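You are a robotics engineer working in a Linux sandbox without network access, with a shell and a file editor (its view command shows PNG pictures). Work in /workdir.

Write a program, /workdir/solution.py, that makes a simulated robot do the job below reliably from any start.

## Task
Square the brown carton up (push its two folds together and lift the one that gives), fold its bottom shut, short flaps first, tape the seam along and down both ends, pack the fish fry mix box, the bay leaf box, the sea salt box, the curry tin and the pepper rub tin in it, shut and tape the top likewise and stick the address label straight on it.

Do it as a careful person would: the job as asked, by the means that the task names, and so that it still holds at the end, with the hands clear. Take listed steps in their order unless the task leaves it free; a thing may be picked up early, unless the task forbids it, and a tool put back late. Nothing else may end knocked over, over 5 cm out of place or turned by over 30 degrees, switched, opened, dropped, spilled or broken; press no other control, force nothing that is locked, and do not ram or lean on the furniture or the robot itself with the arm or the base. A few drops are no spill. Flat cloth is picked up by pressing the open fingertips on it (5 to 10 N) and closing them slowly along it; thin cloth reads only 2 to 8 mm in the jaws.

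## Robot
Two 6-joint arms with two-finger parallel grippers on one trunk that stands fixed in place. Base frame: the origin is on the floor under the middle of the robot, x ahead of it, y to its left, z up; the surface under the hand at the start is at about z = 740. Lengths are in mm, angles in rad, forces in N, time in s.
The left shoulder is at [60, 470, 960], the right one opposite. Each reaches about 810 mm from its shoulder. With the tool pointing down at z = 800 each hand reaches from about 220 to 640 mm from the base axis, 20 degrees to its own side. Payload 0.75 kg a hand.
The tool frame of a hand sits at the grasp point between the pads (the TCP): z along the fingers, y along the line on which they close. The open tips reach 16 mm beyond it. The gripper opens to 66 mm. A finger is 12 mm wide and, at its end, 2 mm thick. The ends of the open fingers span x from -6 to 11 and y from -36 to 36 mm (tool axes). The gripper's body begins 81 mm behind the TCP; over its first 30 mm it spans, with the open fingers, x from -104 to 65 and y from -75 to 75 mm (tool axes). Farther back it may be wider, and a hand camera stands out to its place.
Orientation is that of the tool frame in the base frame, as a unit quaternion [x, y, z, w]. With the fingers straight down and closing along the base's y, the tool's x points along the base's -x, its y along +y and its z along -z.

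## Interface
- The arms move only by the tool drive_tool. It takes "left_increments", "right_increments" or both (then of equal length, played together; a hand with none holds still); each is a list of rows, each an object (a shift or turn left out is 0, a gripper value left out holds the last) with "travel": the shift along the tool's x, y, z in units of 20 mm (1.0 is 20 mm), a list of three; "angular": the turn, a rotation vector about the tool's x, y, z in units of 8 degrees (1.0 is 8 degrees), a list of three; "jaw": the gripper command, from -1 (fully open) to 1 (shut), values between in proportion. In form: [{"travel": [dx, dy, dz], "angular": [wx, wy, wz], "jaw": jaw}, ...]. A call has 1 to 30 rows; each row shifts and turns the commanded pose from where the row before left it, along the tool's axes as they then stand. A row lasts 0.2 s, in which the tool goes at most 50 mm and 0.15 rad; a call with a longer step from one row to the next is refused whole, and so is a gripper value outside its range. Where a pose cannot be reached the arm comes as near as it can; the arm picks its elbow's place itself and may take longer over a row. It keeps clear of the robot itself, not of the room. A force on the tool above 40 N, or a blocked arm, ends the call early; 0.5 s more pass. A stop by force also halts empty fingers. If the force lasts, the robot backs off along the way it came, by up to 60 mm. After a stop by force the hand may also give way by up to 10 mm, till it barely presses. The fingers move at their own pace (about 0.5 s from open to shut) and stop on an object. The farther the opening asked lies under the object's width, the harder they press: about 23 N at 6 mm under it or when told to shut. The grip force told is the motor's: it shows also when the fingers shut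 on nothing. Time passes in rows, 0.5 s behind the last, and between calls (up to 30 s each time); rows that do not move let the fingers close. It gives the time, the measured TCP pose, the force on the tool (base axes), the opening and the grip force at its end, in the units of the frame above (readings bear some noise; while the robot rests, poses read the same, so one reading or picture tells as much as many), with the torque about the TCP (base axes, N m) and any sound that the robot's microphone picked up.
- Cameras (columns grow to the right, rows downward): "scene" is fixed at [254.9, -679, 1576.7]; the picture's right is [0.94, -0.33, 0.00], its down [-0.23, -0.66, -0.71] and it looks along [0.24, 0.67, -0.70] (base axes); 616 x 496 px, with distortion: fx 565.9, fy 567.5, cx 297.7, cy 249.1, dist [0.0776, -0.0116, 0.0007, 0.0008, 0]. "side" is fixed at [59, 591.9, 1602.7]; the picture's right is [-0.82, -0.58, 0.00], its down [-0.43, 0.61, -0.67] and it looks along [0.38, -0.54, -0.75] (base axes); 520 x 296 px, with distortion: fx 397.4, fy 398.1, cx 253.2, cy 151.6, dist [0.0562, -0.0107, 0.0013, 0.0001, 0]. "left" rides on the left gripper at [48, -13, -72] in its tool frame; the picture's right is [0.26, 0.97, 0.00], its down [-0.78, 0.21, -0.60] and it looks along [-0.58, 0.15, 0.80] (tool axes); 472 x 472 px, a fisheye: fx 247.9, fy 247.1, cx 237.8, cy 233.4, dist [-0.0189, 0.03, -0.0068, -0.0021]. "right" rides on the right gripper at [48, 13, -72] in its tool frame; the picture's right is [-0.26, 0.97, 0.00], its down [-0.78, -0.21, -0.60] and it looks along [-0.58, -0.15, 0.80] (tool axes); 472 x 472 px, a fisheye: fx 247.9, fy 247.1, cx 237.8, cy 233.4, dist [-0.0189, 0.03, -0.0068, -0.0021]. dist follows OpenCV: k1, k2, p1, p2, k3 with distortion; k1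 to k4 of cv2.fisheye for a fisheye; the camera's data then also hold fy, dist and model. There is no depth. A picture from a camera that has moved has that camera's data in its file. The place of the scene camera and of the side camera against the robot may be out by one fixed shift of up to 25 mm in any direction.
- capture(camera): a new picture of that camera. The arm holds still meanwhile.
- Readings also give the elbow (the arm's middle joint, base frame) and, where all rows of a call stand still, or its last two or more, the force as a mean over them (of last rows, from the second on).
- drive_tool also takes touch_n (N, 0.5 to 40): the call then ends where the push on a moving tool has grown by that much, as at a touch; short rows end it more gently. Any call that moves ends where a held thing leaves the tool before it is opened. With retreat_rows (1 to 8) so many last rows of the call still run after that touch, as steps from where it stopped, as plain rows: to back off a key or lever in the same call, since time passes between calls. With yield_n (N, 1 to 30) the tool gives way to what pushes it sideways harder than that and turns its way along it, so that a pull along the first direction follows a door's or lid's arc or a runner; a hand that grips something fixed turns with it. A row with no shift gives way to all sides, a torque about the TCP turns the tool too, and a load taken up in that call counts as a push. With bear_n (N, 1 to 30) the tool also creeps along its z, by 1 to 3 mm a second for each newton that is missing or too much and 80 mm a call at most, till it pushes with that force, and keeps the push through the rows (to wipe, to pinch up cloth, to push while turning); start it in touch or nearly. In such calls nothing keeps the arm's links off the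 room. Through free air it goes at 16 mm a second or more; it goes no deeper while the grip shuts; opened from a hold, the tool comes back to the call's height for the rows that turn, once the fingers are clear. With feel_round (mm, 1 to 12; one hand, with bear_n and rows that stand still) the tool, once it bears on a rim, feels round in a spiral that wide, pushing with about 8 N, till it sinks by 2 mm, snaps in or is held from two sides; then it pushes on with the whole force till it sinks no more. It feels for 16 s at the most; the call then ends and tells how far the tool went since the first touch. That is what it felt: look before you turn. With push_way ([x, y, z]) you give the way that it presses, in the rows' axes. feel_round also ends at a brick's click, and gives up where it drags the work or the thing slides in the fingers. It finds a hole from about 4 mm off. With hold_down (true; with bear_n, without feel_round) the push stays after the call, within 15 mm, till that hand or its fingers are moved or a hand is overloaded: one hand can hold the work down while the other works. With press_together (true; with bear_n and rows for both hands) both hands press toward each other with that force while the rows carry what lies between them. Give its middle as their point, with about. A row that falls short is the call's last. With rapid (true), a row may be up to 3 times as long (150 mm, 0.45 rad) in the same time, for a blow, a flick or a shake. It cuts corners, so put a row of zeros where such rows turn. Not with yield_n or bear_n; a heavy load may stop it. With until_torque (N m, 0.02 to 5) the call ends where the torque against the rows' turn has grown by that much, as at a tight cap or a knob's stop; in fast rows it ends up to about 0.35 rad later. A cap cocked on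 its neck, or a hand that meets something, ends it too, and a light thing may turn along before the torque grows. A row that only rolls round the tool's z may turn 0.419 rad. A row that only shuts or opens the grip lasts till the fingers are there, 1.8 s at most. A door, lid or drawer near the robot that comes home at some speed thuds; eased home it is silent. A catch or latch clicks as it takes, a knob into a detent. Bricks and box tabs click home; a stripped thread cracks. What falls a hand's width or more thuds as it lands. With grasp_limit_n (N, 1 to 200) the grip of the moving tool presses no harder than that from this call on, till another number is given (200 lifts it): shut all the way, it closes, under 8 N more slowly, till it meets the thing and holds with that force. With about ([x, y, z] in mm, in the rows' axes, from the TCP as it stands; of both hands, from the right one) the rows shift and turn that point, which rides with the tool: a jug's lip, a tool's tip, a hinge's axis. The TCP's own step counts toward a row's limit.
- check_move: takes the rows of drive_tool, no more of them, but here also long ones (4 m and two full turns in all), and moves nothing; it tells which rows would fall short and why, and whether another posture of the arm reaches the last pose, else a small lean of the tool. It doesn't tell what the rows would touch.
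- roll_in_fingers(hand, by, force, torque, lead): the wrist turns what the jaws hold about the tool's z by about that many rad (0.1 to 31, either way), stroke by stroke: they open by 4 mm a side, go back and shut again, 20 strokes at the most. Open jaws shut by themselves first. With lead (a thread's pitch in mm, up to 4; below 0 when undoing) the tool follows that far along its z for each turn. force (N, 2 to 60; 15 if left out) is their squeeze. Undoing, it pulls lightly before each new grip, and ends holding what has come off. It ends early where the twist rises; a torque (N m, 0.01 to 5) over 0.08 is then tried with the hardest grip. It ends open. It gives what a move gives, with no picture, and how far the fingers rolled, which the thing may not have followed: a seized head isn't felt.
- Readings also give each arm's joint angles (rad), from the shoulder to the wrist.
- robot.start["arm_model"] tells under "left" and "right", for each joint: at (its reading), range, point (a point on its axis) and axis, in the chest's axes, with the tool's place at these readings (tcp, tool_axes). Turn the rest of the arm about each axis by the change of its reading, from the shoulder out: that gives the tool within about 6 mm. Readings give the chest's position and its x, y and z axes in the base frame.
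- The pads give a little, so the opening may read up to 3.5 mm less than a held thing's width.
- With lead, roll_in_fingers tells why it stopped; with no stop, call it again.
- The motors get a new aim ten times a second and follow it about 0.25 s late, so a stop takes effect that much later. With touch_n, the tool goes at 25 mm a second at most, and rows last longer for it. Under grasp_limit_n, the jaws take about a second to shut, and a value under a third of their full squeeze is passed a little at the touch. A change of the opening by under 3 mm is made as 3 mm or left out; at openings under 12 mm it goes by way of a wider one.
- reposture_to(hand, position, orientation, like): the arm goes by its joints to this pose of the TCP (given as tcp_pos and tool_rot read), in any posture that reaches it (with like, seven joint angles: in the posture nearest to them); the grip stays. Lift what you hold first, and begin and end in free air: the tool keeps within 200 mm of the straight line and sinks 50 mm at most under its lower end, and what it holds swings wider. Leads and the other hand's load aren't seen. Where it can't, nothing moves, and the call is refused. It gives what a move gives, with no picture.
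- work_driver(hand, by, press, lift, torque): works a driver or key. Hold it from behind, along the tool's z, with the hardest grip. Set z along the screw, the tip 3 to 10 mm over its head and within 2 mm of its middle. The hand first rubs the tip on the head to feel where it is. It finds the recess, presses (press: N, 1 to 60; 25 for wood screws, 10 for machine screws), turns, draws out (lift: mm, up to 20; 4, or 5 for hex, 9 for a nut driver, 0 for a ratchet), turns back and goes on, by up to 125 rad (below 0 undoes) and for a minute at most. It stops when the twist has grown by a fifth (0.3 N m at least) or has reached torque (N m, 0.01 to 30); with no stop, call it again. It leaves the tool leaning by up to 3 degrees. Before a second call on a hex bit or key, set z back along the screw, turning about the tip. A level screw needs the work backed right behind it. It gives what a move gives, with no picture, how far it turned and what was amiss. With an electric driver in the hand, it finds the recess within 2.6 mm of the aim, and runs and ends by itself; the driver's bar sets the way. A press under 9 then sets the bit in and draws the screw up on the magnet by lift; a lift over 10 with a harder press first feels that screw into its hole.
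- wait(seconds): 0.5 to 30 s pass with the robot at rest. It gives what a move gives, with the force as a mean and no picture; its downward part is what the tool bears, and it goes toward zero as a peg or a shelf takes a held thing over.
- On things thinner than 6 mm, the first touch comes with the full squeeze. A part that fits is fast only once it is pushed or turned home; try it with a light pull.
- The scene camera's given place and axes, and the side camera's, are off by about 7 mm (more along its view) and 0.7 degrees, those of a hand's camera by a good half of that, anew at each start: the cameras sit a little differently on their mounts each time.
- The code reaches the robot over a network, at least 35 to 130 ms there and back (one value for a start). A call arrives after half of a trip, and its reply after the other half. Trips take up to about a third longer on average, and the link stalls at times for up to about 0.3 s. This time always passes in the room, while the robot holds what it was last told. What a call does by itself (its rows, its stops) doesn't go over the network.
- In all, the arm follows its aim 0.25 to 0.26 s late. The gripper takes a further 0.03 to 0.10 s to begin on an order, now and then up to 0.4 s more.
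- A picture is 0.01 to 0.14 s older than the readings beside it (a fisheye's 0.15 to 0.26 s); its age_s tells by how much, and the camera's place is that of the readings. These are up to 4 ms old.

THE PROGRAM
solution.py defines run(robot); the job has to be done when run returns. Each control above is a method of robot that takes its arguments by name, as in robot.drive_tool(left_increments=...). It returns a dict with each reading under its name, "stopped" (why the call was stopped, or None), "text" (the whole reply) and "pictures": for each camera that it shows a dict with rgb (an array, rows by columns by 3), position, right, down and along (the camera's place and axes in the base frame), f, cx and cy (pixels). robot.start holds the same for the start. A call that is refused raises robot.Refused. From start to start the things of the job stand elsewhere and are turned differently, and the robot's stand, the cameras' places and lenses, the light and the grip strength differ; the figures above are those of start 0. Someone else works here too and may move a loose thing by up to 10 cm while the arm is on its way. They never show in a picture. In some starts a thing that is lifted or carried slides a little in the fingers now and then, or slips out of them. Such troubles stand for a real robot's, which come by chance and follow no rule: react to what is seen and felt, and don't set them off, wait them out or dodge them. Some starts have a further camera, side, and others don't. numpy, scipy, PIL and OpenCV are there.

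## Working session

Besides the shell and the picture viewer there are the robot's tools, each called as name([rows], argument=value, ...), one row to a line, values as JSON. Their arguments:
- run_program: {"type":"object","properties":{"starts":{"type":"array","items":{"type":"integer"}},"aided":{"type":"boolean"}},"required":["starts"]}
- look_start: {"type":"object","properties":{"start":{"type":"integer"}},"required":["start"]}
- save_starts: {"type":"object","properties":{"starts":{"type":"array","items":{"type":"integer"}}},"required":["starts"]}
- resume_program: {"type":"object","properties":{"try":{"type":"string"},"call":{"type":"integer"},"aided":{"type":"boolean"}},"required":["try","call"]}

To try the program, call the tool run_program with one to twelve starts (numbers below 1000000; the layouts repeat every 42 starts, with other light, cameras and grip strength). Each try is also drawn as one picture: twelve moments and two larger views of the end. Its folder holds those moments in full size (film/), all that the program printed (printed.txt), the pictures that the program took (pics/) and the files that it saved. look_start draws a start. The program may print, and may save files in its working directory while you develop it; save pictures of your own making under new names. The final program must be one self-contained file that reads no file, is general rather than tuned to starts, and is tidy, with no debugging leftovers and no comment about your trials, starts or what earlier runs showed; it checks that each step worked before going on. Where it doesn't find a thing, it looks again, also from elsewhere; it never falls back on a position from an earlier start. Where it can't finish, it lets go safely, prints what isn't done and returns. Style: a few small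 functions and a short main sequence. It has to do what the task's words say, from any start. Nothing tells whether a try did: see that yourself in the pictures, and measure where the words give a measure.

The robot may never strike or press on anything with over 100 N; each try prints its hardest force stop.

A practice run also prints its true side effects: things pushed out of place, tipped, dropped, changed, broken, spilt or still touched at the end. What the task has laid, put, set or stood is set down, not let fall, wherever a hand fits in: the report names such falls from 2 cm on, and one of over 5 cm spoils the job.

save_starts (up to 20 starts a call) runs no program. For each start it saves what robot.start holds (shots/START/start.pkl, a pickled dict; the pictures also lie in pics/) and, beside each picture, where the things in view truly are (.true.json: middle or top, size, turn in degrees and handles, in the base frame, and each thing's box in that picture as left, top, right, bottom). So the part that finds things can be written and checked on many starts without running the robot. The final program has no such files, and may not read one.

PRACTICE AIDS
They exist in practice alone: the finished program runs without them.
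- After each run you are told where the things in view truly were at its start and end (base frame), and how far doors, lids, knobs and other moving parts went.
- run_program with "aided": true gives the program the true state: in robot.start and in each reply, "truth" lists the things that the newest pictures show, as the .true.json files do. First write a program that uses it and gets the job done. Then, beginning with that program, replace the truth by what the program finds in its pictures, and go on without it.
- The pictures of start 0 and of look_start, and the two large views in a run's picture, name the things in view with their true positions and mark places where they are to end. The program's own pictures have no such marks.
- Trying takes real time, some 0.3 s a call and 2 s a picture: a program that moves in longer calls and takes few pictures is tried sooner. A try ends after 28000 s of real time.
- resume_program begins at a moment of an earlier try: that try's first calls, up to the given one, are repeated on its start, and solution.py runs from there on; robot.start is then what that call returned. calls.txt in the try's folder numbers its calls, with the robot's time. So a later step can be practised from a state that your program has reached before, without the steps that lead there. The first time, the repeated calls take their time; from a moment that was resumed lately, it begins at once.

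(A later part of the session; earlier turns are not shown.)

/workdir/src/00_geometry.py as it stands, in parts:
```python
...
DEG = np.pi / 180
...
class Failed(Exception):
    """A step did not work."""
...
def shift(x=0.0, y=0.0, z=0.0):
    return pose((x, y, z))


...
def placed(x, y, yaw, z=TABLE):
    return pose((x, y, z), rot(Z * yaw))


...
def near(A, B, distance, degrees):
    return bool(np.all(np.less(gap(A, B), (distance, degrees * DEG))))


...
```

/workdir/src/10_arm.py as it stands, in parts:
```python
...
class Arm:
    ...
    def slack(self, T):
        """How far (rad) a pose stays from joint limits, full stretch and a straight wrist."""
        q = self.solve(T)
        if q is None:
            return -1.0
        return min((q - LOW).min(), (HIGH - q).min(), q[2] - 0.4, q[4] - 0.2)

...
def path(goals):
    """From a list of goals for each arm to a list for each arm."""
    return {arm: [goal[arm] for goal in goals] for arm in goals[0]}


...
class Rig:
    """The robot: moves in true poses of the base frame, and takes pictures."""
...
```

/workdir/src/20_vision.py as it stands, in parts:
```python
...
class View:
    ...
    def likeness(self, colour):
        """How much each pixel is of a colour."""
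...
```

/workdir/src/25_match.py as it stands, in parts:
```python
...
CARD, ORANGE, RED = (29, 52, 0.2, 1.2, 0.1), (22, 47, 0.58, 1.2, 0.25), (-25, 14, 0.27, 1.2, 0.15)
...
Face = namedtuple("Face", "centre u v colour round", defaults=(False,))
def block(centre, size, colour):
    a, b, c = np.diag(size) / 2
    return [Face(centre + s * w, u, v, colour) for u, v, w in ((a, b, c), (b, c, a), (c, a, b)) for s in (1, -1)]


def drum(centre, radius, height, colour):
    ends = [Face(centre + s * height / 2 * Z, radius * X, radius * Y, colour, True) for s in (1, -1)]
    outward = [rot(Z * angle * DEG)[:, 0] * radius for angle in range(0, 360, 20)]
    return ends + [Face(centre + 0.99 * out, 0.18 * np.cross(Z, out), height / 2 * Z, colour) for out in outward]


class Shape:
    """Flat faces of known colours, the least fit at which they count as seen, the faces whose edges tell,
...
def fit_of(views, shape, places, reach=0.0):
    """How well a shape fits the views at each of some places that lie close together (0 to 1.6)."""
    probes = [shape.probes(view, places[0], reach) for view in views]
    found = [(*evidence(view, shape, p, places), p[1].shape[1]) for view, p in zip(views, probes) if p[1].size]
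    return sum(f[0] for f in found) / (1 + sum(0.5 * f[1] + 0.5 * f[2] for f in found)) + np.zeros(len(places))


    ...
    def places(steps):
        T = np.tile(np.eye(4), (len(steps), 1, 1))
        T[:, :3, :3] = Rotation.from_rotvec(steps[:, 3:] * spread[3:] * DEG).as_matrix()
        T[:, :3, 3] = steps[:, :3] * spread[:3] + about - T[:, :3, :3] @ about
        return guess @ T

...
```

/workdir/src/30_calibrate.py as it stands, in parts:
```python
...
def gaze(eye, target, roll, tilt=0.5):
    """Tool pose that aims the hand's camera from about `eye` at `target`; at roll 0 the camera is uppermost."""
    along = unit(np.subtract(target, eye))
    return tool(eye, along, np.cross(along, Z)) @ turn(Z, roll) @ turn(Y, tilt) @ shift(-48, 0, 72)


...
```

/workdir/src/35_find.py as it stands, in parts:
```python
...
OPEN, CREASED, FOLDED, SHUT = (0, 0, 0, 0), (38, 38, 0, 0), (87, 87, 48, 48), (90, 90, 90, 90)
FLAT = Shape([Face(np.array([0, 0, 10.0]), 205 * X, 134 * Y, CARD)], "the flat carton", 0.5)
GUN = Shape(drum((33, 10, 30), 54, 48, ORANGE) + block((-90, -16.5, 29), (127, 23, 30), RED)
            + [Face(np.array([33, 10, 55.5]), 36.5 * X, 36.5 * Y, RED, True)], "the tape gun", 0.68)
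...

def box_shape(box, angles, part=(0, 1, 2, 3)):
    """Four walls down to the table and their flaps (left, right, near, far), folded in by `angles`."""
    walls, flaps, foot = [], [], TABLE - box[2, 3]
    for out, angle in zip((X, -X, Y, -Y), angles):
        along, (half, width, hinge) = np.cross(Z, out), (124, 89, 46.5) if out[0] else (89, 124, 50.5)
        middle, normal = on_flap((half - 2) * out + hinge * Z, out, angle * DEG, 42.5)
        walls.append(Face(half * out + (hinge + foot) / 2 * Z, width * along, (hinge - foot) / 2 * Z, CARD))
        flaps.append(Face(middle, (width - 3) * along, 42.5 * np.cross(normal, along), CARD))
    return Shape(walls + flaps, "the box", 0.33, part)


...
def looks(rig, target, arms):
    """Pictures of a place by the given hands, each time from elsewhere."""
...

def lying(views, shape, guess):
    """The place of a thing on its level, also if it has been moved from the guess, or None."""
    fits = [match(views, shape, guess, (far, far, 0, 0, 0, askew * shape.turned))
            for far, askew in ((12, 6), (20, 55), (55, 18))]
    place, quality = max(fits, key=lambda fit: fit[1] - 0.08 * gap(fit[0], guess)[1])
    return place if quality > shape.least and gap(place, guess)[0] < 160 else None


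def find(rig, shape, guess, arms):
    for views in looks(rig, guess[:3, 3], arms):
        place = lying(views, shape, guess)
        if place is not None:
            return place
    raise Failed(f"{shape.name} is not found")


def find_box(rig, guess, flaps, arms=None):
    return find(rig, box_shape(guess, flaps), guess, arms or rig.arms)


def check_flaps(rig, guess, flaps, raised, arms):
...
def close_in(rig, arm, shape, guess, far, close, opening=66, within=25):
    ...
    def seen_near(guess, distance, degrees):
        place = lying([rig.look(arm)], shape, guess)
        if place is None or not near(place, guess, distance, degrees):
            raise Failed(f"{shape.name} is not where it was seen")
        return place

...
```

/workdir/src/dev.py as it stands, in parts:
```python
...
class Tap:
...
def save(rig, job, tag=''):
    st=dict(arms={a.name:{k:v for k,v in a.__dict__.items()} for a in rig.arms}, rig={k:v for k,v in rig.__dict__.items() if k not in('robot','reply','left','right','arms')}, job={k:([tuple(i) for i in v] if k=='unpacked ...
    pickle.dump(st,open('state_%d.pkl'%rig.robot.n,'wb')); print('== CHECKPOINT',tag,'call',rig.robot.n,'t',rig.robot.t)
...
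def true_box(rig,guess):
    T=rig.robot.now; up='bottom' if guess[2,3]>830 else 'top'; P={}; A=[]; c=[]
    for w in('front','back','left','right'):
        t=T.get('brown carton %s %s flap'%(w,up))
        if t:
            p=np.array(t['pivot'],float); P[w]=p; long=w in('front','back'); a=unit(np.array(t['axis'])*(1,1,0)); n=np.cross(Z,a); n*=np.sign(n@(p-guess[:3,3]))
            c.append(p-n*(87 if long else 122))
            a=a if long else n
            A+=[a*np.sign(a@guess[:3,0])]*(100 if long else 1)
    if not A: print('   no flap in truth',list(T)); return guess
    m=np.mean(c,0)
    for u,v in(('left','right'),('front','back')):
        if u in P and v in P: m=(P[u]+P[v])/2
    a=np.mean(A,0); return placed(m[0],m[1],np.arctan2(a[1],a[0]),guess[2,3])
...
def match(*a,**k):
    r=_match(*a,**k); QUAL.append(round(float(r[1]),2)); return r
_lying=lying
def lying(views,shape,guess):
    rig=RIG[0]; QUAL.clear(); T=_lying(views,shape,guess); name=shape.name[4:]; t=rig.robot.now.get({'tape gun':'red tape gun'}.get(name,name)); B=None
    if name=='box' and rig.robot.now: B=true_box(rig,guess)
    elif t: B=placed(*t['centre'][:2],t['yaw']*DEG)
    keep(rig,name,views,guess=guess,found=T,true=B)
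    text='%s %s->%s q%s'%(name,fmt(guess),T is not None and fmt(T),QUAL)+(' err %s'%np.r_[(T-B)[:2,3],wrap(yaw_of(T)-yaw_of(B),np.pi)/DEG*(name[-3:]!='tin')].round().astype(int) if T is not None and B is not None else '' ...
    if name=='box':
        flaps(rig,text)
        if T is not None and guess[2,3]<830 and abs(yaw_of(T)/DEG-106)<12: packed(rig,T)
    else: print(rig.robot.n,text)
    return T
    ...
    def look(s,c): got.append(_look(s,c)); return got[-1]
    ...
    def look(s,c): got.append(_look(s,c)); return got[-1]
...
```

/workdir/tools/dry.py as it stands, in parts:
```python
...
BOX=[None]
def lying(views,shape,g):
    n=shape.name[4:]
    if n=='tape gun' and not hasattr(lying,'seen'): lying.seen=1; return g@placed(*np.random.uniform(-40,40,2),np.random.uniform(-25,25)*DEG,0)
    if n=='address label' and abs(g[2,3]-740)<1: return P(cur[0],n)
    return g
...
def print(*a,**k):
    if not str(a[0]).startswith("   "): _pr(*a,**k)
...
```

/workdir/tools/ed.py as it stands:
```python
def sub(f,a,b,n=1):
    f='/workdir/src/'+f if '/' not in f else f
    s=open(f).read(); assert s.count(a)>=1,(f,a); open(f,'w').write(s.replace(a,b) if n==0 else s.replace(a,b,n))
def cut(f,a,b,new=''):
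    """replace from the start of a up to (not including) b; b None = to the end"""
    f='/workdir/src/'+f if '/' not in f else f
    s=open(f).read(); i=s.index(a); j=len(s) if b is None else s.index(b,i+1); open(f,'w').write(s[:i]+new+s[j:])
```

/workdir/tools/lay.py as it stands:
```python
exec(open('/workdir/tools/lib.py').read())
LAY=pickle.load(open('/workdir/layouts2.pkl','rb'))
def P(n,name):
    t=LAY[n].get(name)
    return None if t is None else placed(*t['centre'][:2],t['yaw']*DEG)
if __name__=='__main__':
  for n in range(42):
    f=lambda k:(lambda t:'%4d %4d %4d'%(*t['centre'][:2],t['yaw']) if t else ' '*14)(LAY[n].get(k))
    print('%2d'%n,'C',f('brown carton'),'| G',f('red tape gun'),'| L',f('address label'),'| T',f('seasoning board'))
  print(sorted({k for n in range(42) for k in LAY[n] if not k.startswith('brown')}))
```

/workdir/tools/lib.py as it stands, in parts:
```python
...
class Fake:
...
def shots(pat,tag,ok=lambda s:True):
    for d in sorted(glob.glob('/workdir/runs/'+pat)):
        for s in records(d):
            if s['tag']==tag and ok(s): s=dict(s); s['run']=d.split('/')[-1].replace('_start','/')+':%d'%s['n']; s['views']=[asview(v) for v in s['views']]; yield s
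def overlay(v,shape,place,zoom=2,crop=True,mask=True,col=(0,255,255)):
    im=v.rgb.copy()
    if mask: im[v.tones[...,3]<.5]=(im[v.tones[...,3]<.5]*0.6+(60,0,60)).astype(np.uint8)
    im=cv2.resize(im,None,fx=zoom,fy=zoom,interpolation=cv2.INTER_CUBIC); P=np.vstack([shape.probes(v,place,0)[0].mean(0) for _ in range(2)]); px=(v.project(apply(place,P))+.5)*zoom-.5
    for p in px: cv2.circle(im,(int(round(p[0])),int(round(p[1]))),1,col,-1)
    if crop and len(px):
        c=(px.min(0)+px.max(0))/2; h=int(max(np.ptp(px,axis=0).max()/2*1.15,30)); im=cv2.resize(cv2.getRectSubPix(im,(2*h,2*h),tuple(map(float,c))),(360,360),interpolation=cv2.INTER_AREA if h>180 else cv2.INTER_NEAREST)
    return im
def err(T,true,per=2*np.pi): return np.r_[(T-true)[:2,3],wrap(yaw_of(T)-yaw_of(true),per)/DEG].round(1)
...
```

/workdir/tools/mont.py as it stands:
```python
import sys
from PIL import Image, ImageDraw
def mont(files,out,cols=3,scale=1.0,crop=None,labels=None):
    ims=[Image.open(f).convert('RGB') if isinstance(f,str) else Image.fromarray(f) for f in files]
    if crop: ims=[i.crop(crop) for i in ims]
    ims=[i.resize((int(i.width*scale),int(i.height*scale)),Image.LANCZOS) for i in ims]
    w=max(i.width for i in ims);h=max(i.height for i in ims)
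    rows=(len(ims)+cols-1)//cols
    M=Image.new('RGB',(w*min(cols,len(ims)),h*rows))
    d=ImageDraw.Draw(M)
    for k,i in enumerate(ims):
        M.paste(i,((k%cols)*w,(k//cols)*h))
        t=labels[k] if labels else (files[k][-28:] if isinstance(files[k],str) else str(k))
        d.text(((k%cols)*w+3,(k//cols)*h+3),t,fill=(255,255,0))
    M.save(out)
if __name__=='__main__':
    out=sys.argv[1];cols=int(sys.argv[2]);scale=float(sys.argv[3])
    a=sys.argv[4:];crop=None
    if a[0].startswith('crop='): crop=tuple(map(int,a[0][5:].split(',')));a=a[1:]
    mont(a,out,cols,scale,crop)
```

View /tmp/v.png

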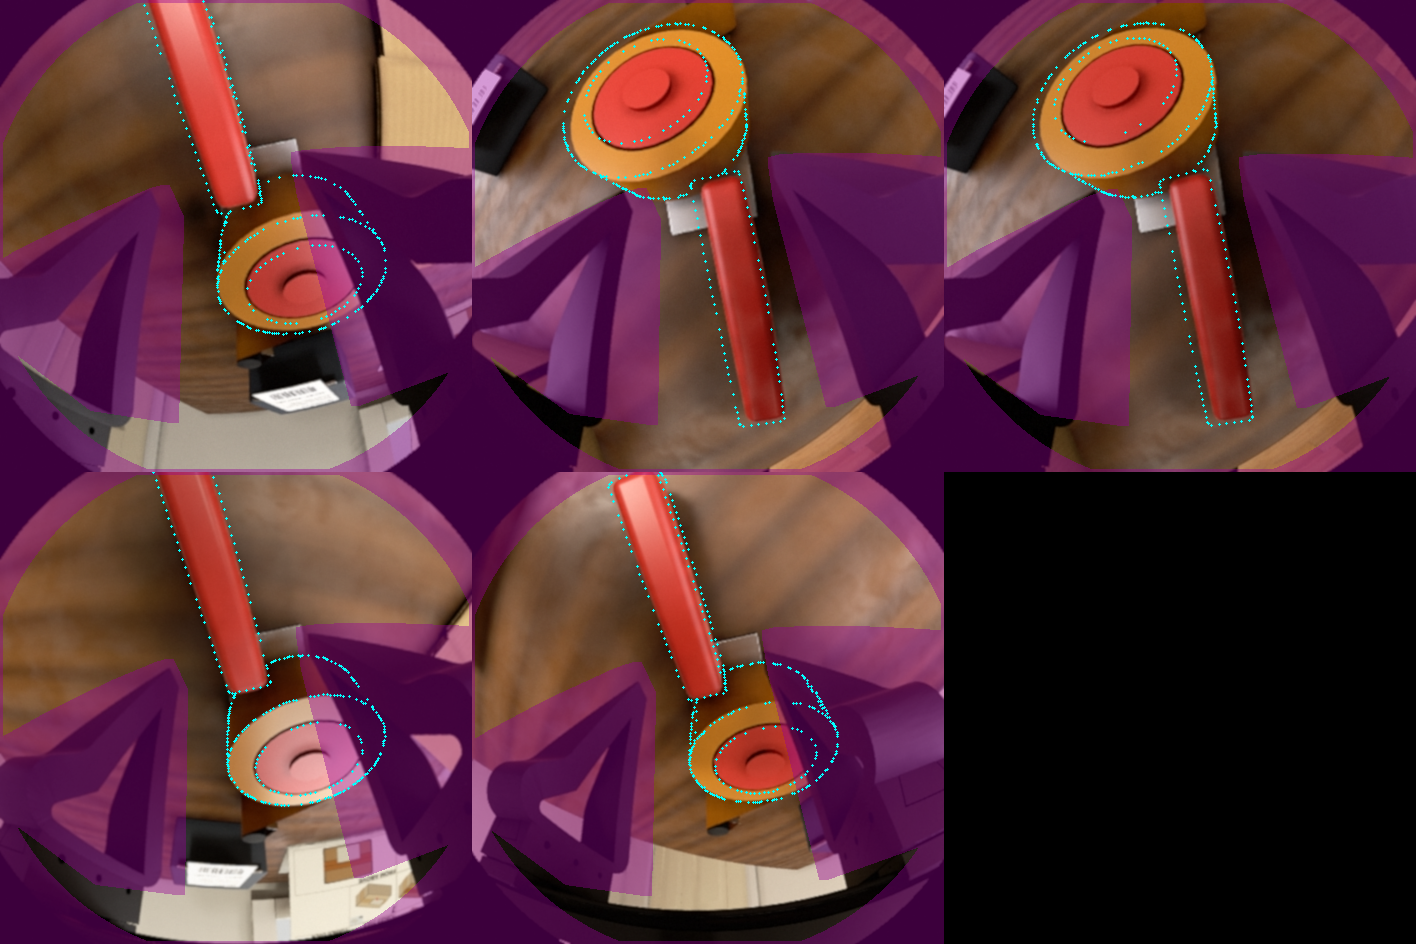

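```bash
cd /workdir && cat > /tmp/g.py <<'E'
exec(open('/workdir/tools/lib.py').read())
S=[s for p in('098_*','099_*','101_*') for s in shots(p,'tape gun',lambda s:len(s['views'])==1 and s['views'][0]['T'][2,3]<930)]
print(len(S))
def gun(w,h,z=29,L=127,x=-90):
    return Shape(drum((33, 10, 30), 54, 48, ORANGE) + block((x, -16.5, z), (L, w, h), RED)+ [Face(np.array([33, 10, 55.5]), 36.5 * X, 36.5 * Y, RED, True)], "the tape gun", 0.68)
for name,G in (('23x30',gun(23,30)),('21x26',gun(21,26)),('22x22',gun(22,22)),('20x22',gun(20,22)),('22x16',gun(22,16)),('23x10',gun(23,10))):
    R=[match(s['views'],G,s['guess'],(6,6,0,0,0,3)) for s in S]
    q=np.array([r[1] for r in R]); E=np.array([err(r[0],s['true']) for r,s in zip(R,S) if s['true'] is not None])
    print(name,np.percentile(q,[0,10,50,90]).round(2),E.mean(0),E.std(0))
E
python3 /tmp/g.py
```

```text
49
23x30 [0.47 0.6  0.7  0.86] [ 0.07 -2.19 -0.1 ] [3.1  2.09 0.64]
21x26 [0.62 0.68 0.77 0.92] [ 0.41 -2.18 -0.04] [3.12 2.06 0.52]
22x22 [0.66 0.71 0.81 0.96] [ 0.31 -2.22 -0.06] [3.15 2.04 0.51]
20x22 [0.57 0.61 0.66 0.85] [ 0.21 -1.96 -0.2 ] [3.22 2.26 0.58]
22x16 [0.59 0.65 0.75 0.93] [ 0.23 -2.13 -0.06] [3.17 2.   0.54]
23x10 [0.62 0.67 0.79 0.98] [ 0.19 -2.07 -0.05] [3.31 1.88 0.55]
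```

```bash
cd /workdir && cat > /tmp/g.py <<'E'
exec(open('/workdir/tools/lib.py').read())
def gun(w,h,z=29,L=127,x=-90):
    return Shape(drum((33, 10, 30), 54, 48, ORANGE) + block((x, -16.5, z), (L, w, h), RED)+ [Face(np.array([33, 10, 55.5]), 36.5 * X, 36.5 * Y, RED, True)], "the tape gun", 0.68)
G=gun(22,22); rng=np.random.default_rng(1)
for lo,hi in ((0,930),(930,2000)):
    S=[s for p in('101_*',) for s in shots(p,'tape gun',lambda s:len(s['views'])==1 and lo<s['views'][0]['T'][2,3]<hi)][::(1 if hi<1000 else 3)]
    R=[match(s['views'],G,s['guess'] if s['found'] is None else s['found'],(6,6,0,0,0,3)) for s in S]; print(len(S),'true',np.percentile([r[1] for r in R],[0,10,50,90]).round(2))
    F=[]
    for s,r in zip(S,R):
        for k in range(3):
            a=rng.uniform(0,6.3); d=rng.uniform(30,100); g=shift(d*np.cos(a),d*np.sin(a))@r[0]
            T,q=match(s['views'],G,g,(12,12,0,0,0,6))
            if not near(T,r[0],10,6): F.append(q)
    print('  false',np.percentile(F,[50,90,99,100]).round(2))
E
python3 /tmp/g.py
```

```text
31 true [0.68 0.71 0.79 0.98]
  false [0.16 0.34 0.59 0.67]
27 true [0.7  0.73 0.79 1.01]
  false [0.34 0.51 0.55 0.56]
```

```bash
cd /workdir && python3 - <<'E'
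import sys; sys.path.insert(0,'tools')
from ed import sub
sub('35_find.py',"(127, 23, 30), RED)","(127, 22, 22), RED)")
sub('35_find.py','"the tape gun", 0.68)','"the tape gun", 0.62)')
sub('35_find.py',"def lying(views, shape, guess):","def lying(views, shape, guess, leeway=1.0):")
sub('35_find.py',"quality > shape.least and gap","quality > leeway * shape.least and gap")
sub('35_find.py',"lying([rig.look(arm)], shape, guess)\n        if place is None or","lying([rig.look(arm)], shape, guess, 0.8)\n        if place is None or")
sub('dev.py',"def lying(views,shape,guess):","def lying(views,shape,guess,*a):")
sub('dev.py',"T=_lying(views,shape,guess)","T=_lying(views,shape,guess,*a)")
sub('/workdir/tools/dry.py',"def lying(views,shape,g):","def lying(views,shape,g,*a):")
E
cat tools/calls.py; sed -n 1,40p runs/101_start45/out.txt | cut -c1-200; grep -h "   table" runs/101*/out.txt
```

```text
import pickle,sys,numpy as np
np.set_printoptions(precision=0,suppress=True,linewidth=200)
d=sys.argv[1]; a,b=int(sys.argv[2]),int(sys.argv[3])
for n,name,r in pickle.load(open(f'/workdir/runs/{d}/log.pkl','rb')):
    if a<=n<=b and name!='capture':
        T={t['name']:t for t in r.get('truth',[])}; c=T.get('brown carton',{}); ab=lambda n:''.join(w[0] for w in n.split()[2:]).upper()
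        f=lambda k:' '.join('%.0f'%v for v in np.atleast_1d(r[k]))
        print(n,'%.0f'%r['time_s'],'L',f('left_tcp_pos'),'F',f('left_contact_force'),'| R',f('right_tcp_pos'),'F',f('right_contact_force'),'|',c.get('centre',''),c.get('yaw',''),c.get('tilt',''),' '.join('%s=%.0f'%(ab(n),v['now']) for n,v in sorted(T.items()) if 'now' in v and n.startswith('brown') and abs(v['now'])>=1 and ab(n) not in('BW','RW')),r.get('heard') or '')
   sights [7, 6] [0.6 0.7 0.7]
offset [ 0.2 -1.9  0. ] yaw -1.1 first guess off [ 3.  24.5]
44 tape gun (317 -451 0)->(351 -505 -7) q[0.85, 0.87, 0.83] err [-2 -1 -1]
== CHECKPOINT 0 looking round call 44 t 64.6
51 tape gun (351 -505 -7)->(351 -505 -7) q[0.84, 0.8, 0.82] err [-1 -1 -1]
54 tape gun (351 -505 -7)->(351 -506 -7) q[1.14, 1.03, 1.03] err [-1 -2 -1]
57 tape gun (351 -506 -7)->(347 -506 -7) q[0.65, 0.7, 0.69] err [-5 -2 -1]
67 tape gun (425 -485 -39)->(428 -480 -40) q[0.88, 0.87, 0.89] err [ 0 -4 -1]
   still the flat carton 0.32 0.33 0
   table [-2.4  0.3] [np.float64(25.7), np.float64(28.8)]
Trouble in squaring the carton up: the carton has not opened
86 ! in square_up>crack_open C [300.2, -49.9, 742.0] -78.0 0 LW=2
98 tape gun (428 -480 -40)->(428 -481 -40) q[0.88, 0.87, 0.9] err [ 0 -5 -1]
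   still the flat carton 0.34 0.27 1
   table [-2.7  0.2] [np.float64(27.5), np.float64(28.5)]
126 box (369 -100 95)->(355 -99 99) q[0.47, 0.54, 0.47] err [-9  0  3] C [277.2, -112.9, 876.0] -83.0 90 LBF=1 LW=92
== CHECKPOINT 1 squaring the carton up call 126 t 188.8
130 box (355 -99 99)->(363 -102 96) q[0.57, 0.49, 0.55] err [-1 -4 -1] C [277.2, -112.9, 876.0] -83.0 90 LBF=1 LW=92
   still the box 0.31 0.23 16
== CHECKPOINT 2 folding the short bottom flaps call 136 t 205.8
140 box (363 -102 96)->(356 -100 92) q[0.5, 0.54, 0.54] err [-10  -4  -5] C [279.2, -102.9, 876.0] -83.0 90 LBF=39 LW=88 RBF=38
   still the box 0.3 0.43 12
  [147] STOPPED stopped in row 8 (right hand): the arm was blocked (hand on something outsi
Trouble in folding the long bottom flaps: stopped in row 8 (right hand): the arm was blocked (hand on something outside); the commanded pose is now the measured one
147 ! in fold>fold_flaps>go C [286.2, -99.9, 878.0] -87.0 91 FBF=45 LBF=88 LW=89 RBF=88
157 box (356 -100 92)->(378 -142 79) q[0.59, 0.59, 0.59] err [ 1  2 -1] C [291.2, -128.9, 876.0] -100.0 90 BBF=1 FBF=18 LBF=83 LW=90 RBF=81
   still the box 0.46 0.39 23
168 box (369 -100 95)->(368 -98 92) q[0.59, 0.58, 0.57] err [-1  2 -1] C [282.2, -103.9, 876.0] -87.0 90 BBF=1 FBF=15 LBF=80 LW=90 RBF=81
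   still the box 0.44 0.47 1
185 box (368 -98 92)->(374 -101 93) q[0.63, 0.64, 0.64] err [-1  2 -1] C [287.2, -108.9, 876.0] -86.0 90 BBF=46 FBF=50 LBF=87 LW=90 RBF=87
   flaps (87, 87, 48, 48) 0.39
== CHECKPOINT 3 folding the long bottom flaps call 185 t 299.0
188 tape gun (428 -481 -40)->(429 -480 -40) q[0.85, 0.87, 0.86] err [ 1 -4 -1]
192 box (374 -101 93)->(373 -101 94) q[0.64, 0.67, 0.7] err [-2  2  0] C [287.2, -108.9, 876.0] -86.0 90 BBF=46 FBF=50 LBF=87 LW=90 RBF=87
   still the box 0.43 0.43 8
203 box (369 -125 143)->(374 -119 138) q[0.68, 0.68, 0.7] err [ 1  0 -2] C [316.2, -184.9, 876.0] -41.0 90 BBF=46 FBF=48 LBF=87 LW=90 RBF=87
   still the box 0.56 0.21 55
213 box (374 -119 138)->(380 -107 137) q[0.76, 0.77, 0.78] err [ 0  1 -3] C [323.2, -173.9, 876.0] -41.0 90 BBF=90 FBF=90 FTF=-4 LBF=90 LW=90 RBF=90
   flaps (90, 90, 90, 90) 0.59
216 tape gun (429 -480 -40)->(425 -480 -40) q[1.07, 1.02, 1.0]
   table [-1.1 -1.5] [np.float64(28.9), np.float64(28.7)]
   table [-1.4 -0.2] [np.float64(32.5), np.float64(30.0)]
   table [-3.5  1.6] [np.float64(30.6), np.float64(35.1)]
   table [-1.8 -0.2] [np.float64(28.8), np.float64(31.4)]
   table [-2.4  0.3] [np.float64(25.7), np.float64(28.8)]
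   table [-2.7  0.2] [np.float64(27.5), np.float64(28.5)]
   table [ 0.5 -0.3] [np.float64(36.3), np.float64(28.5)]
```

```bash
cd /workdir && python3 tools/calls.py 101_start45 72 86; python3 tools/calls.py 101_start45 140 148; ls runs/101_start45/pics | tr '\n' ' ' | cut -c1-1500
```

```text
72 110 L 275 57 885 F -5 8 -0 | R 349 -314 889 F -6 -2 -0 | [299.0, -49.0, 742.0] -77.0 0 LW=2 
73 111 L 278 53 806 F -0 -2 3 | R 356 -315 808 F 0 2 4 | [299.0, -49.0, 742.0] -77.0 0 LW=2 
74 112 L 275 55 799 F 1 -1 3 | R 354 -318 800 F -1 0 2 | [299.0, -49.0, 742.0] -77.0 0 LW=2 
77 115 L 273 61 763 F -5 9 26 | R 352 -320 767 F -5 -7 29 | [299.0, -49.0, 742.0] -77.0 0 LW=2 
78 117 L 276 55 766 F -4 5 3 | R 349 -312 772 F -1 -1 -6 | [299.0, -49.0, 742.0] -77.0 0 LW=2 
79 117 L 278 53 767 F -3 6 2 | R 353 -313 775 F -0 -0 -5 | [299.0, -49.0, 742.0] -77.0 0 LW=2 
80 118 L 278 51 767 F -2 3 2 | R 355 -313 776 F -1 -0 -5 | [299.0, -49.0, 742.0] -77.0 0 LW=2 
81 119 L 278 51 767 F -1 1 3 | R 356 -312 776 F 2 1 -3 | [299.0, -49.0, 742.0] -77.0 0 LW=2 
82 120 L 277 53 766 F -2 4 2 | R 356 -312 777 F 3 2 -4 | [299.0, -49.0, 742.0] -77.0 0 LW=2 
83 122 L 279 50 767 F -13 31 4 | R 353 -308 777 F 3 -20 2 | [300.0, -47.0, 742.0] -78.0 0 LW=2 
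84 123 L 280 49 767 F 1 11 -0 | R 352 -308 796 F 5 -18 -4 | [301.0, -49.0, 742.0] -79.0 0 LW=9 
85 124 L 277 52 778 F 5 1 -8 | R 351 -308 821 F 5 -11 -4 | [300.0, -48.0, 752.0] -78.0 3 LBF=2 LW=9 
86 127 L 274 58 874 F -0 -1 -4 | R 348 -312 883 F -1 1 -6 | [300.0, -48.0, 742.0] -78.0 0 LW=2 
141 219 L 422 88 1037 F 1 -0 3 | R 291 -283 1039 F 0 2 3 | [279.0, -101.0, 876.0] -83.0 90 LBF=39 LW=88 RBF=38 
142 220 L 427 70 998 F 1 0 3 | R 291 -265 999 F 0 -1 4 | [279.0, -101.0, 876.0] -83.0 90 LBF=39 LW=88 RBF=38 
145 223 L 431 3 942 F -6 12 23 | R 299 -195 943 F -3 -3 18 | [285.0, -101.0, 876.0] -83.0 90 LBF=89 LW=88 RBF=90 
146 226 L 428 1 943 F -8 12 22 | R 324 -187 964 F -1 -2 18 | [281.0, -101.0, 876.0] -83.0 90 FBF=27 LBF=89 LW=88 RBF=88 
147 228 L 432 1 945 F 3 -2 1 | R 330 -185 959 F -3 -1 5 | [286.0, -98.0, 878.0] -87.0 91 FBF=45 LBF=88 LW=89 RBF=88 
000_left.json 000_left.png 000_right.json 000_right.png 000_scene.json 000_scene.png 000_side.json 000_side.png 003_left.json 003_left.png 004_right.json 004_right.png 008_left.json 008_left.png 009_right.json 009_right.png 013_left.json 013_left.png 014_right.json 014_right.png 017_left.json 017_left.png 018_right.json 018_right.png 023_left.json 023_left.png 024_right.json 024_right.png 029_left.json 029_left.png 030_right.json 030_right.png 034_left.json 034_left.png 035_right.json 035_right.png 039_right.json 039_right.png 043_left.json 043_left.png 044_right.json 044_right.png 047_left.json 047_left.png 048_right.json 048_right.png 052_right.json 052_right.png 056_left.json 056_left.png 057_right.json 057_right.png 061_right.json 061_right.png 065_right.json 065_right.png 068_right.json 068_right.png 081_right.json 081_right.png 084_left.json 084_left.png 086_right.json 086_right.png 090_left.json 090_left.png 091_right.json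 091_right.png 104_scene.json 104_scene.png 112_left.json 112_left.png 113_right.json 113_right.png 117_right.json 117_right.png 120_left.json 120_left.png 121_right.json 121_right.png 126_left.json 126_left.png 127_right.json 127_right.png 148_left.json 148_left.png 149_right.json 149_right.png 152_left.json 152_left.png 153_right.json 153_right.png 157_left.json 157_left.png 158_right.json 158_right.png 164_left.json 164_left.png 165_right.json 165_right.png 168_left.json 168_left.png 169_right.json 169_right.png 174_scene.json 174_scene.png 183_lef
```

```bash
cd /workdir && cat > /tmp/v.py <<'E'
exec(open('/workdir/tools/lib.py').read())
ims=[]
for s in shots('101_start45','box',lambda s:s['n'] in (126,140)):
    fl=OPEN if s['n']==126 else CREASED
    for v in s['views']:
        ims.append(overlay(v,box_shape(s['true'],fl,range(8)),s['true'],1,crop=False))
        ims.append(np.dstack([(v.likeness(CARD)*255).astype(np.uint8)]*3))
Image.fromarray(np.vstack([np.hstack(ims[:4]),np.hstack(ims[4:])])).save('/tmp/v.png')
E
python3 /tmp/v.py; grep -h " box (" runs/101*/out.txt | grep -v "fish\|leaf\|salt" | grep "err" | sed 's/.*q\[\([0-9.]*\).*err \[\(.*\)\] C .* \(876\|792\).0\] [-0-9.]* [0-9]* /\1 \2 \3 /' | awk '{e=sqrt($2*$2+$3*$3)+2.5*sqrt($4*$4); if(e>9) print}' | cut -c1-100
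```

```text
0.55  1 11 -2 876 LW=92
0.57  2  9 -1 876 LW=92
0.52 3 8 1 876 BBF=46 FBF=52 LBF=89 LW=92 RBF=89
0.56 3 8 1 876 BBF=46 FBF=52 LBF=89 LW=92 RBF=89
0.71  5  2 -2 876 BBF=46 FBF=52 LBF=89 LW=92 RBF=89
0.65  4  4 -2 876 BBF=51 FBF=51 LBF=87 LW=90 RBF=87
0.91  3  5 -2 876 BBF=90 FBF=90 FTF=-2 LBF=90 LW=90 RBF=90
0.7  4  3 -2 876 BBF=51 FBF=52 LBF=88 LW=90 RBF=88
0.89  3  5 -2 876 BBF=90 FBF=90 FTF=-2 LBF=90 LW=90 RBF=90
0.72  4  3 -2 876 BBF=52 FBF=52 LBF=88 LW=90 RBF=88
0.65  4  4 -2 876 BBF=51 FBF=52 LBF=88 LW=90 RBF=88
0.7  4  3 -2 876 BBF=52 FBF=52 LBF=88 LW=90 RBF=88
0.9  4  4 -2 876 BBF=90 FBF=90 FTF=-2 LBF=90 LW=90 RBF=90
0.66  1  9 -1 876 LBF=1 LW=92
0.6  1  7 -1 792 LBF=90 LW=89
0.64  2  7 -1 792 LW=89 RBF=90
0.62  1  7 -1 792 LBF=90 LW=89
0.67  1  7 -1 792 LW=89 RBF=90
0.66  2  7 -1 792 LBF=90 LW=89
0.65  2  7 -1 792 LBF=90 LW=89
0.64 1 8 1 876 LBF=1 LW=91
0.55  3  6 -1 792 LBF=90 LW=90
0.57  3  7 -2 792 LBF=90 LW=90
0.59  3  7 -1 792 LBF=90 LW=90
0.6  3  7 -1 792 LBF=90 LW=90
0.47 -9  0  3 876 LBF=1 LW=92
0.5 -10  -4  -5 876 LBF=39 LW=88 RBF=38
0.51  0 -5 -2 792 LBF=90 LTF=37 LW=90 RTF=38
0.58 -1  8 -2 876 LBF=1 LW=92
0.62 -1  9 -2 876 LBF=1 LW=92
```

View /tmp/v.png

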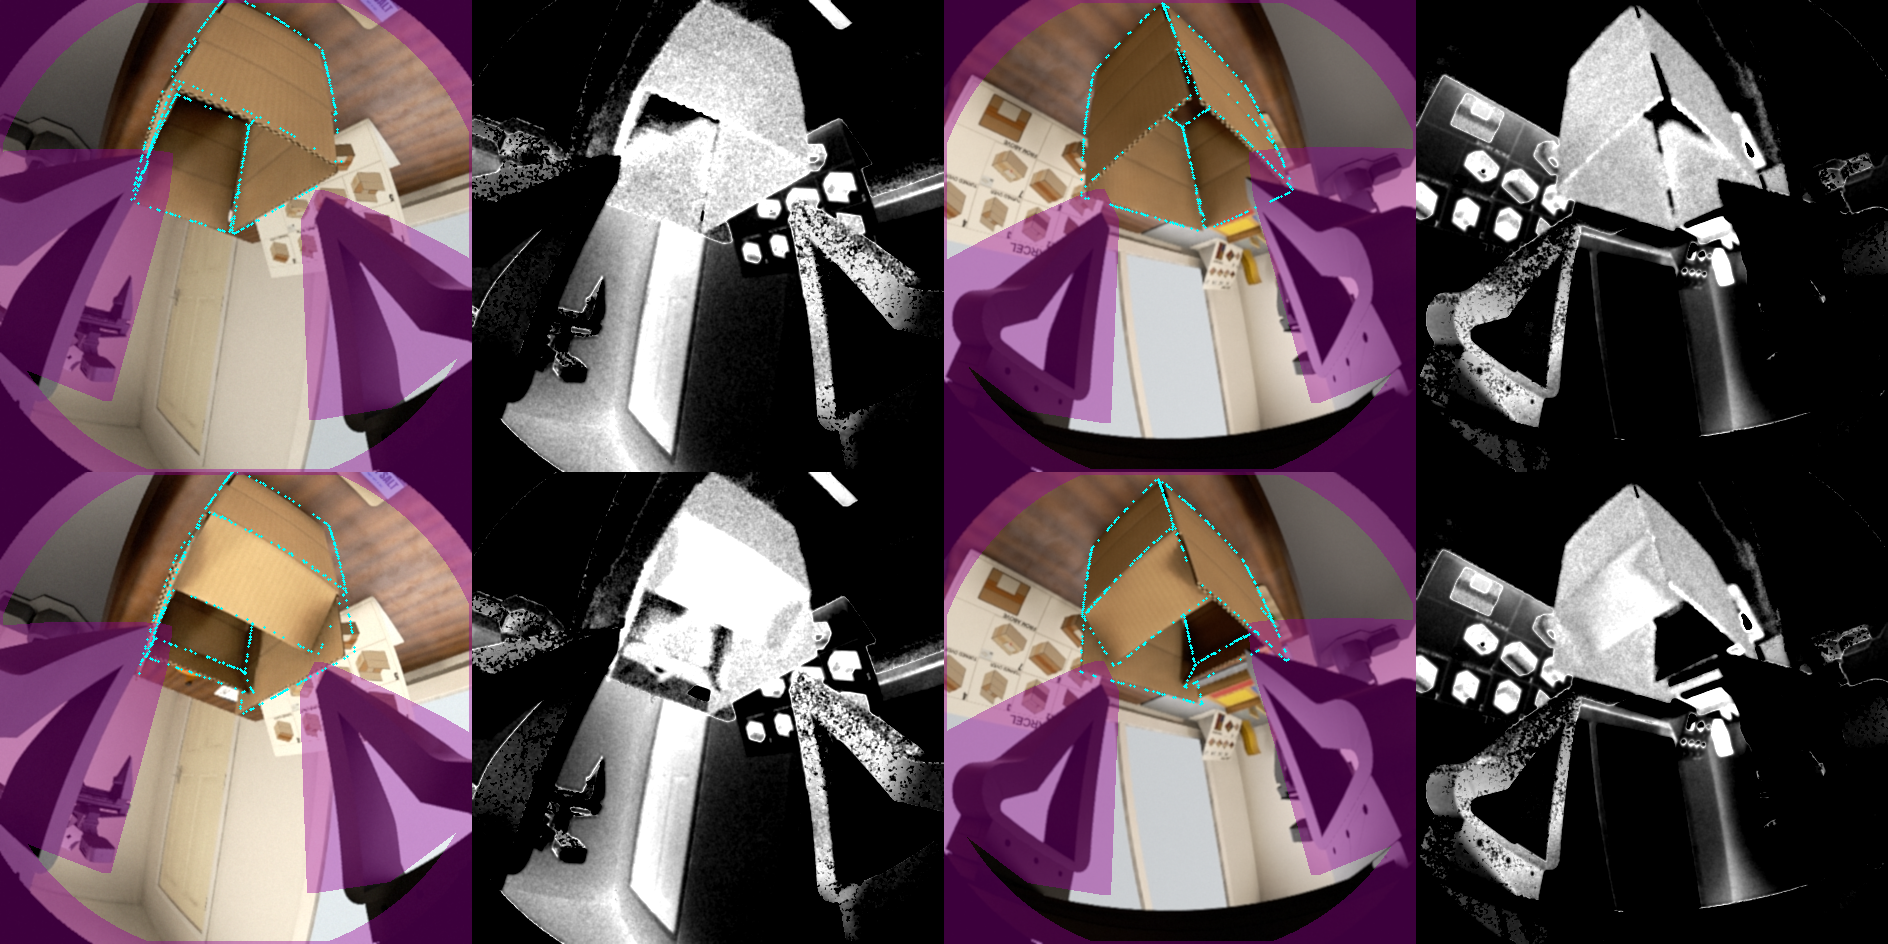

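```bash
cd /workdir && cat > /tmp/b.py <<'E'
exec(open('/workdir/tools/lib.py').read())
import multiprocessing as mp
def state(s):
    T=s['truth']; up='bottom' if s['guess'][2,3]>830 else 'top'
    a=[T.get('brown carton %s %s flap'%(w,up),{}).get('now',0) for w in('left','right','front','back')]
    return min((OPEN,CREASED,FOLDED,SHUT),key=lambda f:np.abs(np.subtract(f,a)).sum()),a
def one(d):
    out=[]; seen={}
    for s in shots(d,'box',lambda s:s['true'] is not None and len(s['views'])==2):
        fl,a=state(s); key=(fl,s['guess'][2,3]>830)
        seen[key]=seen.get(key,0)+1
        if seen[key]>2: continue
        row=[]
        for part in ((0,1,2,3),range(8),(0,1,2,3,6,7)):
            sh=box_shape(s['guess'],fl,part); E=[]
            for k in range(2):
                g=s['true']@placed(*np.random.normal(0,9,2),np.random.normal(0,4)*DEG,0)
                T=lying(s['views'],sh,g,0); E.append([*err(T,s['true'],np.pi),fit_of(s['views'],sh,T[None])[0]])
            row.append(E)
        out.append((d,s['n'],key,a,np.array(row)))
    return out
D=[os.path.basename(d) for d in sorted(glob.glob('/workdir/runs/101_*')+glob.glob('/workdir/runs/098_start74')+glob.glob('/workdir/runs/098_start145'))]
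with mp.Pool(2) as p: R=p.map(one,D)
pickle.dump(R,open('/tmp/b.pkl','wb'))
rows={}
for r in R:
    base=np.median(np.concatenate([x[4][:,:,:3].reshape(-1,3) for x in r]),axis=0); print(r[0][0],base)
    for x in r: rows.setdefault(x[2],[]).append(np.concatenate([x[4][:,:,:3]-base,x[4][:,:,3:]],-1))
for k,v in rows.items():
    v=np.array(v); print(k,len(v))
    for j in range(3):
        e=v[:,j].reshape(-1,4); m=np.hypot(e[:,0],e[:,1])+2.2*abs(e[:,2]); print('   ',j,'mean',e.mean(0),'sd',e[:,:3].std(0),'end err',np.percentile(m,[50,90,100]).round(1),'qmin',e[:,3].min().round(2))
E
time python3 /tmp/b.py
```

```text
098_start145 [ 1.  -2.3 -0.3]
098_start74 [ 1.6  3.5 -0.4]
101_start112 [ 2.55 -1.05  0.05]
101_start122 [ 0.65  1.5  -0.5 ]
101_start152 [1.25 4.6  0.4 ]
101_start155 [ 1.05  1.5  -0.8 ]
101_start45 [ 0.35 -2.25 -0.65]
101_start96 [-0.1 -3.  -0.7]
((0, 0, 0, 0), np.True_) 16
    0 mean [-0.44  3.58 -0.1   0.62] sd [0.64 4.83 0.65] end err [ 4.6 14.  15.2] qmin 0.54
    1 mean [-0.35  0.63  0.5   0.57] sd [0.65 2.89 0.39] end err [3.8 6.9 7.8] qmin 0.52
    2 mean [-0.53  0.94  0.15  0.61] sd [0.66 4.04 0.49] end err [ 2.9  7.5 14.3] qmin 0.55
((38, 38, 0, 0), np.True_) 8
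    0 mean [-0.94  2.12 -1.03  0.59] sd [3.64 2.46 1.58] end err [ 5.1 14.2 21.2] qmin 0.5
    1 mean [-0.36  1.98 -0.53  0.52] sd [2.43 2.08 1.12] end err [ 3.7  6.2 19.6] qmin 0.46
    2 mean [-1.01  2.18 -0.87  0.57] sd [3.31 2.47 1.51] end err [ 4.7 13.3 20.3] qmin 0.51
((87, 87, 48, 48), np.True_) 16
    0 mean [-0.08  0.89 -0.06  0.64] sd [0.86 3.08 0.36] end err [ 3.6  5.4 10.5] qmin 0.55
    1 mean [-0.39  0.1   0.04  0.6 ] sd [0.66 2.45 0.35] end err [ 2.6  4.  10. ] qmin 0.44
    2 mean [-0.34  0.99  0.05  0.62] sd [0.66 3.17 0.33] end err [ 3.4  5.3 10.5] qmin 0.45
((90, 90, 90, 90), np.True_) 14
    0 mean [ 0.37  0.22 -0.91  0.74] sd [0.82 1.42 0.75] end err [2.7 8.4 8.9] qmin 0.61
    1 mean [ 0.01 -0.6  -0.39  0.7 ] sd [0.67 2.08 0.38] end err [2.1 5.1 7.4] qmin 0.6
    2 mean [-0.04 -0.58 -0.45  0.71] sd [0.6  1.88 0.43] end err [2.4 5.3 7.9] qmin 0.59
((0, 0, 0, 0), np.False_) 14
    0 mean [ 1.12 -0.28  0.23  0.59] sd [0.83 4.94 0.5 ] end err [ 5.8  9.  10.3] qmin 0.51
    1 mean [0.36 0.23 0.16 0.54] sd [0.74 4.19 0.43] end err [4.1 9.4 9.8] qmin 0.46
    2 mean [0.89 1.51 0.05 0.57] sd [0.95 4.44 0.31] end err [4.5 8.8 9.2] qmin 0.49
((38, 38, 0, 0), np.False_) 7
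    0 mean [ 0.79  0.46 -0.09  0.54] sd [0.93 2.74 0.22] end err [3.1 5.  5.3] qmin 0.49
    1 mean [ 0.09  0.69 -0.22  0.5 ] sd [0.64 1.11 0.26] end err [1.1 3.6 4.3] qmin 0.47
    2 mean [ 0.37 -2.52 -0.26  0.54] sd [0.65 2.61 0.3 ] end err [3.9 7.2 7.4] qmin 0.47
((87, 87, 48, 48), np.False_) 14
    0 mean [ 0.64 -1.96  0.14  0.68] sd [0.75 1.95 0.3 ] end err [3.3 5.4 6. ] qmin 0.61
    1 mean [ 0.48 -0.37  0.19  0.64] sd [0.53 1.66 0.37] end err [2.3 3.9 5. ] qmin 0.58
    2 mean [ 0.57 -0.85  0.27  0.66] sd [0.71 1.58 0.28] end err [2.6 3.5 4.4] qmin 0.6
((90, 90, 90, 90), np.False_) 14
    0 mean [-0.64 -0.19 -0.24  0.75] sd [1.27 1.25 0.57] end err [2.8 4.1 4.5] qmin 0.67
    1 mean [-0.9  -1.01  0.15  0.73] sd [0.52 1.74 0.29] end err [2.6 4.1 4.7] qmin 0.66
    2 mean [-0.97 -0.95  0.17  0.72] sd [0.68 1.53 0.26] end err [2.5 4.  4.3] qmin 0.65
real	6m38.462s
user	11m29.216s
sys	0m17.865s
```

```bash
cd /workdir && python3 - <<'E'
import sys; sys.path.insert(0,'tools')
from ed import sub,cut
sub('35_find.py',"def box_shape(box, angles, part=(0, 1, 2, 3)):","def box_shape(box, angles, part=None):")
cut('35_find.py',"def find(rig, shape","def find_box",'''def find(rig, shape, guess, arms):
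    """Look till a thing is seen where it was expected, or has been seen from two places."""
    earlier = []
    for views in looks(rig, guess[:3, 3], arms):
        place = lying(earlier + views, shape, guess)
        if place is not None and (earlier or near(place, guess, 6, 2.5)):
            return place
        earlier, guess = ([], guess) if place is None else (views, place)
    raise Failed(f"{shape.name} is not found")


''')
sub('35_find.py','"the box", 0.33, part)','"the box", 0.3, part)')
E
cat > /tmp/c.py <<'E'
exec(open('/workdir/tools/lay.py').read().split("if __name__")[0])
rig=Rig(Fake(0))
def vantage(target,arm, back, aside, up):
    poses = [gaze(target + (-back - k, (aside - k) * arm.side, up), target, np.pi, 0.17) for k in (0, 50, 100, 150)]
    return [int(arm.slack(T)>0.1) for T in poses]
for name,t in (('box up',(365,-100,875)),('box up',(415,-125,875)),('pack',(360,-38,792)),('box',(400,-100,792)),('box',(370,20,792)),('gun',(425,-465,740)),('gun',(330,-540,740)),('gun',(500,-260,740)),('label',(575,-500,740)),('label',(740,-330,740)),('label',(740,-520,740)),('onbox',(370,-120,770))):
    print(name,t,[[vantage(np.array(t,float),a,*o) for o in((100, 250, 290), (60, 150, 400), (170, 220, 330))] for a in rig.arms])
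E
python3 /tmp/c.py
```

```text
box up (365, -100, 875) [[[1, 1, 1, 1], [0, 0, 0, 0], [1, 1, 1, 0]], [[1, 1, 1, 1], [1, 1, 1, 0], [1, 1, 1, 1]]]
box up (415, -125, 875) [[[1, 1, 1, 1], [0, 0, 0, 0], [1, 1, 0, 0]], [[1, 1, 1, 1], [1, 1, 1, 1], [1, 1, 1, 1]]]
pack (360, -38, 792) [[[1, 1, 1, 1], [1, 1, 0, 0], [1, 1, 1, 1]], [[1, 1, 1, 1], [1, 1, 1, 1], [1, 1, 1, 1]]]
box (400, -100, 792) [[[1, 1, 1, 1], [0, 0, 0, 0], [1, 1, 1, 1]], [[1, 1, 1, 1], [1, 1, 1, 1], [1, 1, 1, 1]]]
box (370, 20, 792) [[[1, 1, 1, 1], [1, 1, 1, 1], [1, 1, 1, 1]], [[1, 1, 1, 1], [1, 1, 0, 0], [1, 1, 1, 1]]]
gun (425, -465, 740) [[[0, 0, 0, 0], [0, 0, 0, 0], [0, 0, 0, 0]], [[1, 1, 1, 1], [1, 1, 1, 1], [1, 1, 1, 1]]]
gun (330, -540, 740) [[[0, 0, 0, 0], [0, 0, 0, 0], [0, 0, 0, 0]], [[1, 1, 1, 1], [1, 1, 1, 1], [1, 1, 1, 1]]]
gun (500, -260, 740) [[[1, 0, 0, 0], [0, 0, 0, 0], [0, 0, 0, 0]], [[1, 1, 1, 1], [1, 1, 1, 1], [1, 1, 1, 1]]]
label (575, -500, 740) [[[0, 0, 0, 0], [0, 0, 0, 0], [0, 0, 0, 0]], [[1, 1, 1, 1], [1, 1, 1, 1], [1, 1, 1, 1]]]
label (740, -330, 740) [[[0, 0, 0, 0], [0, 0, 0, 0], [0, 0, 0, 0]], [[0, 1, 1, 1], [0, 0, 0, 1], [1, 1, 1, 1]]]
label (740, -520, 740) [[[0, 0, 0, 0], [0, 0, 0, 0], [0, 0, 0, 0]], [[0, 0, 1, 1], [0, 0, 0, 1], [0, 1, 1, 1]]]
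onbox (370, -120, 770) [[[1, 1, 1, 1], [0, 0, 0, 0], [1, 1, 1, 1]], [[1, 1, 1, 1], [1, 1, 1, 1], [1, 1, 1, 1]]]
```

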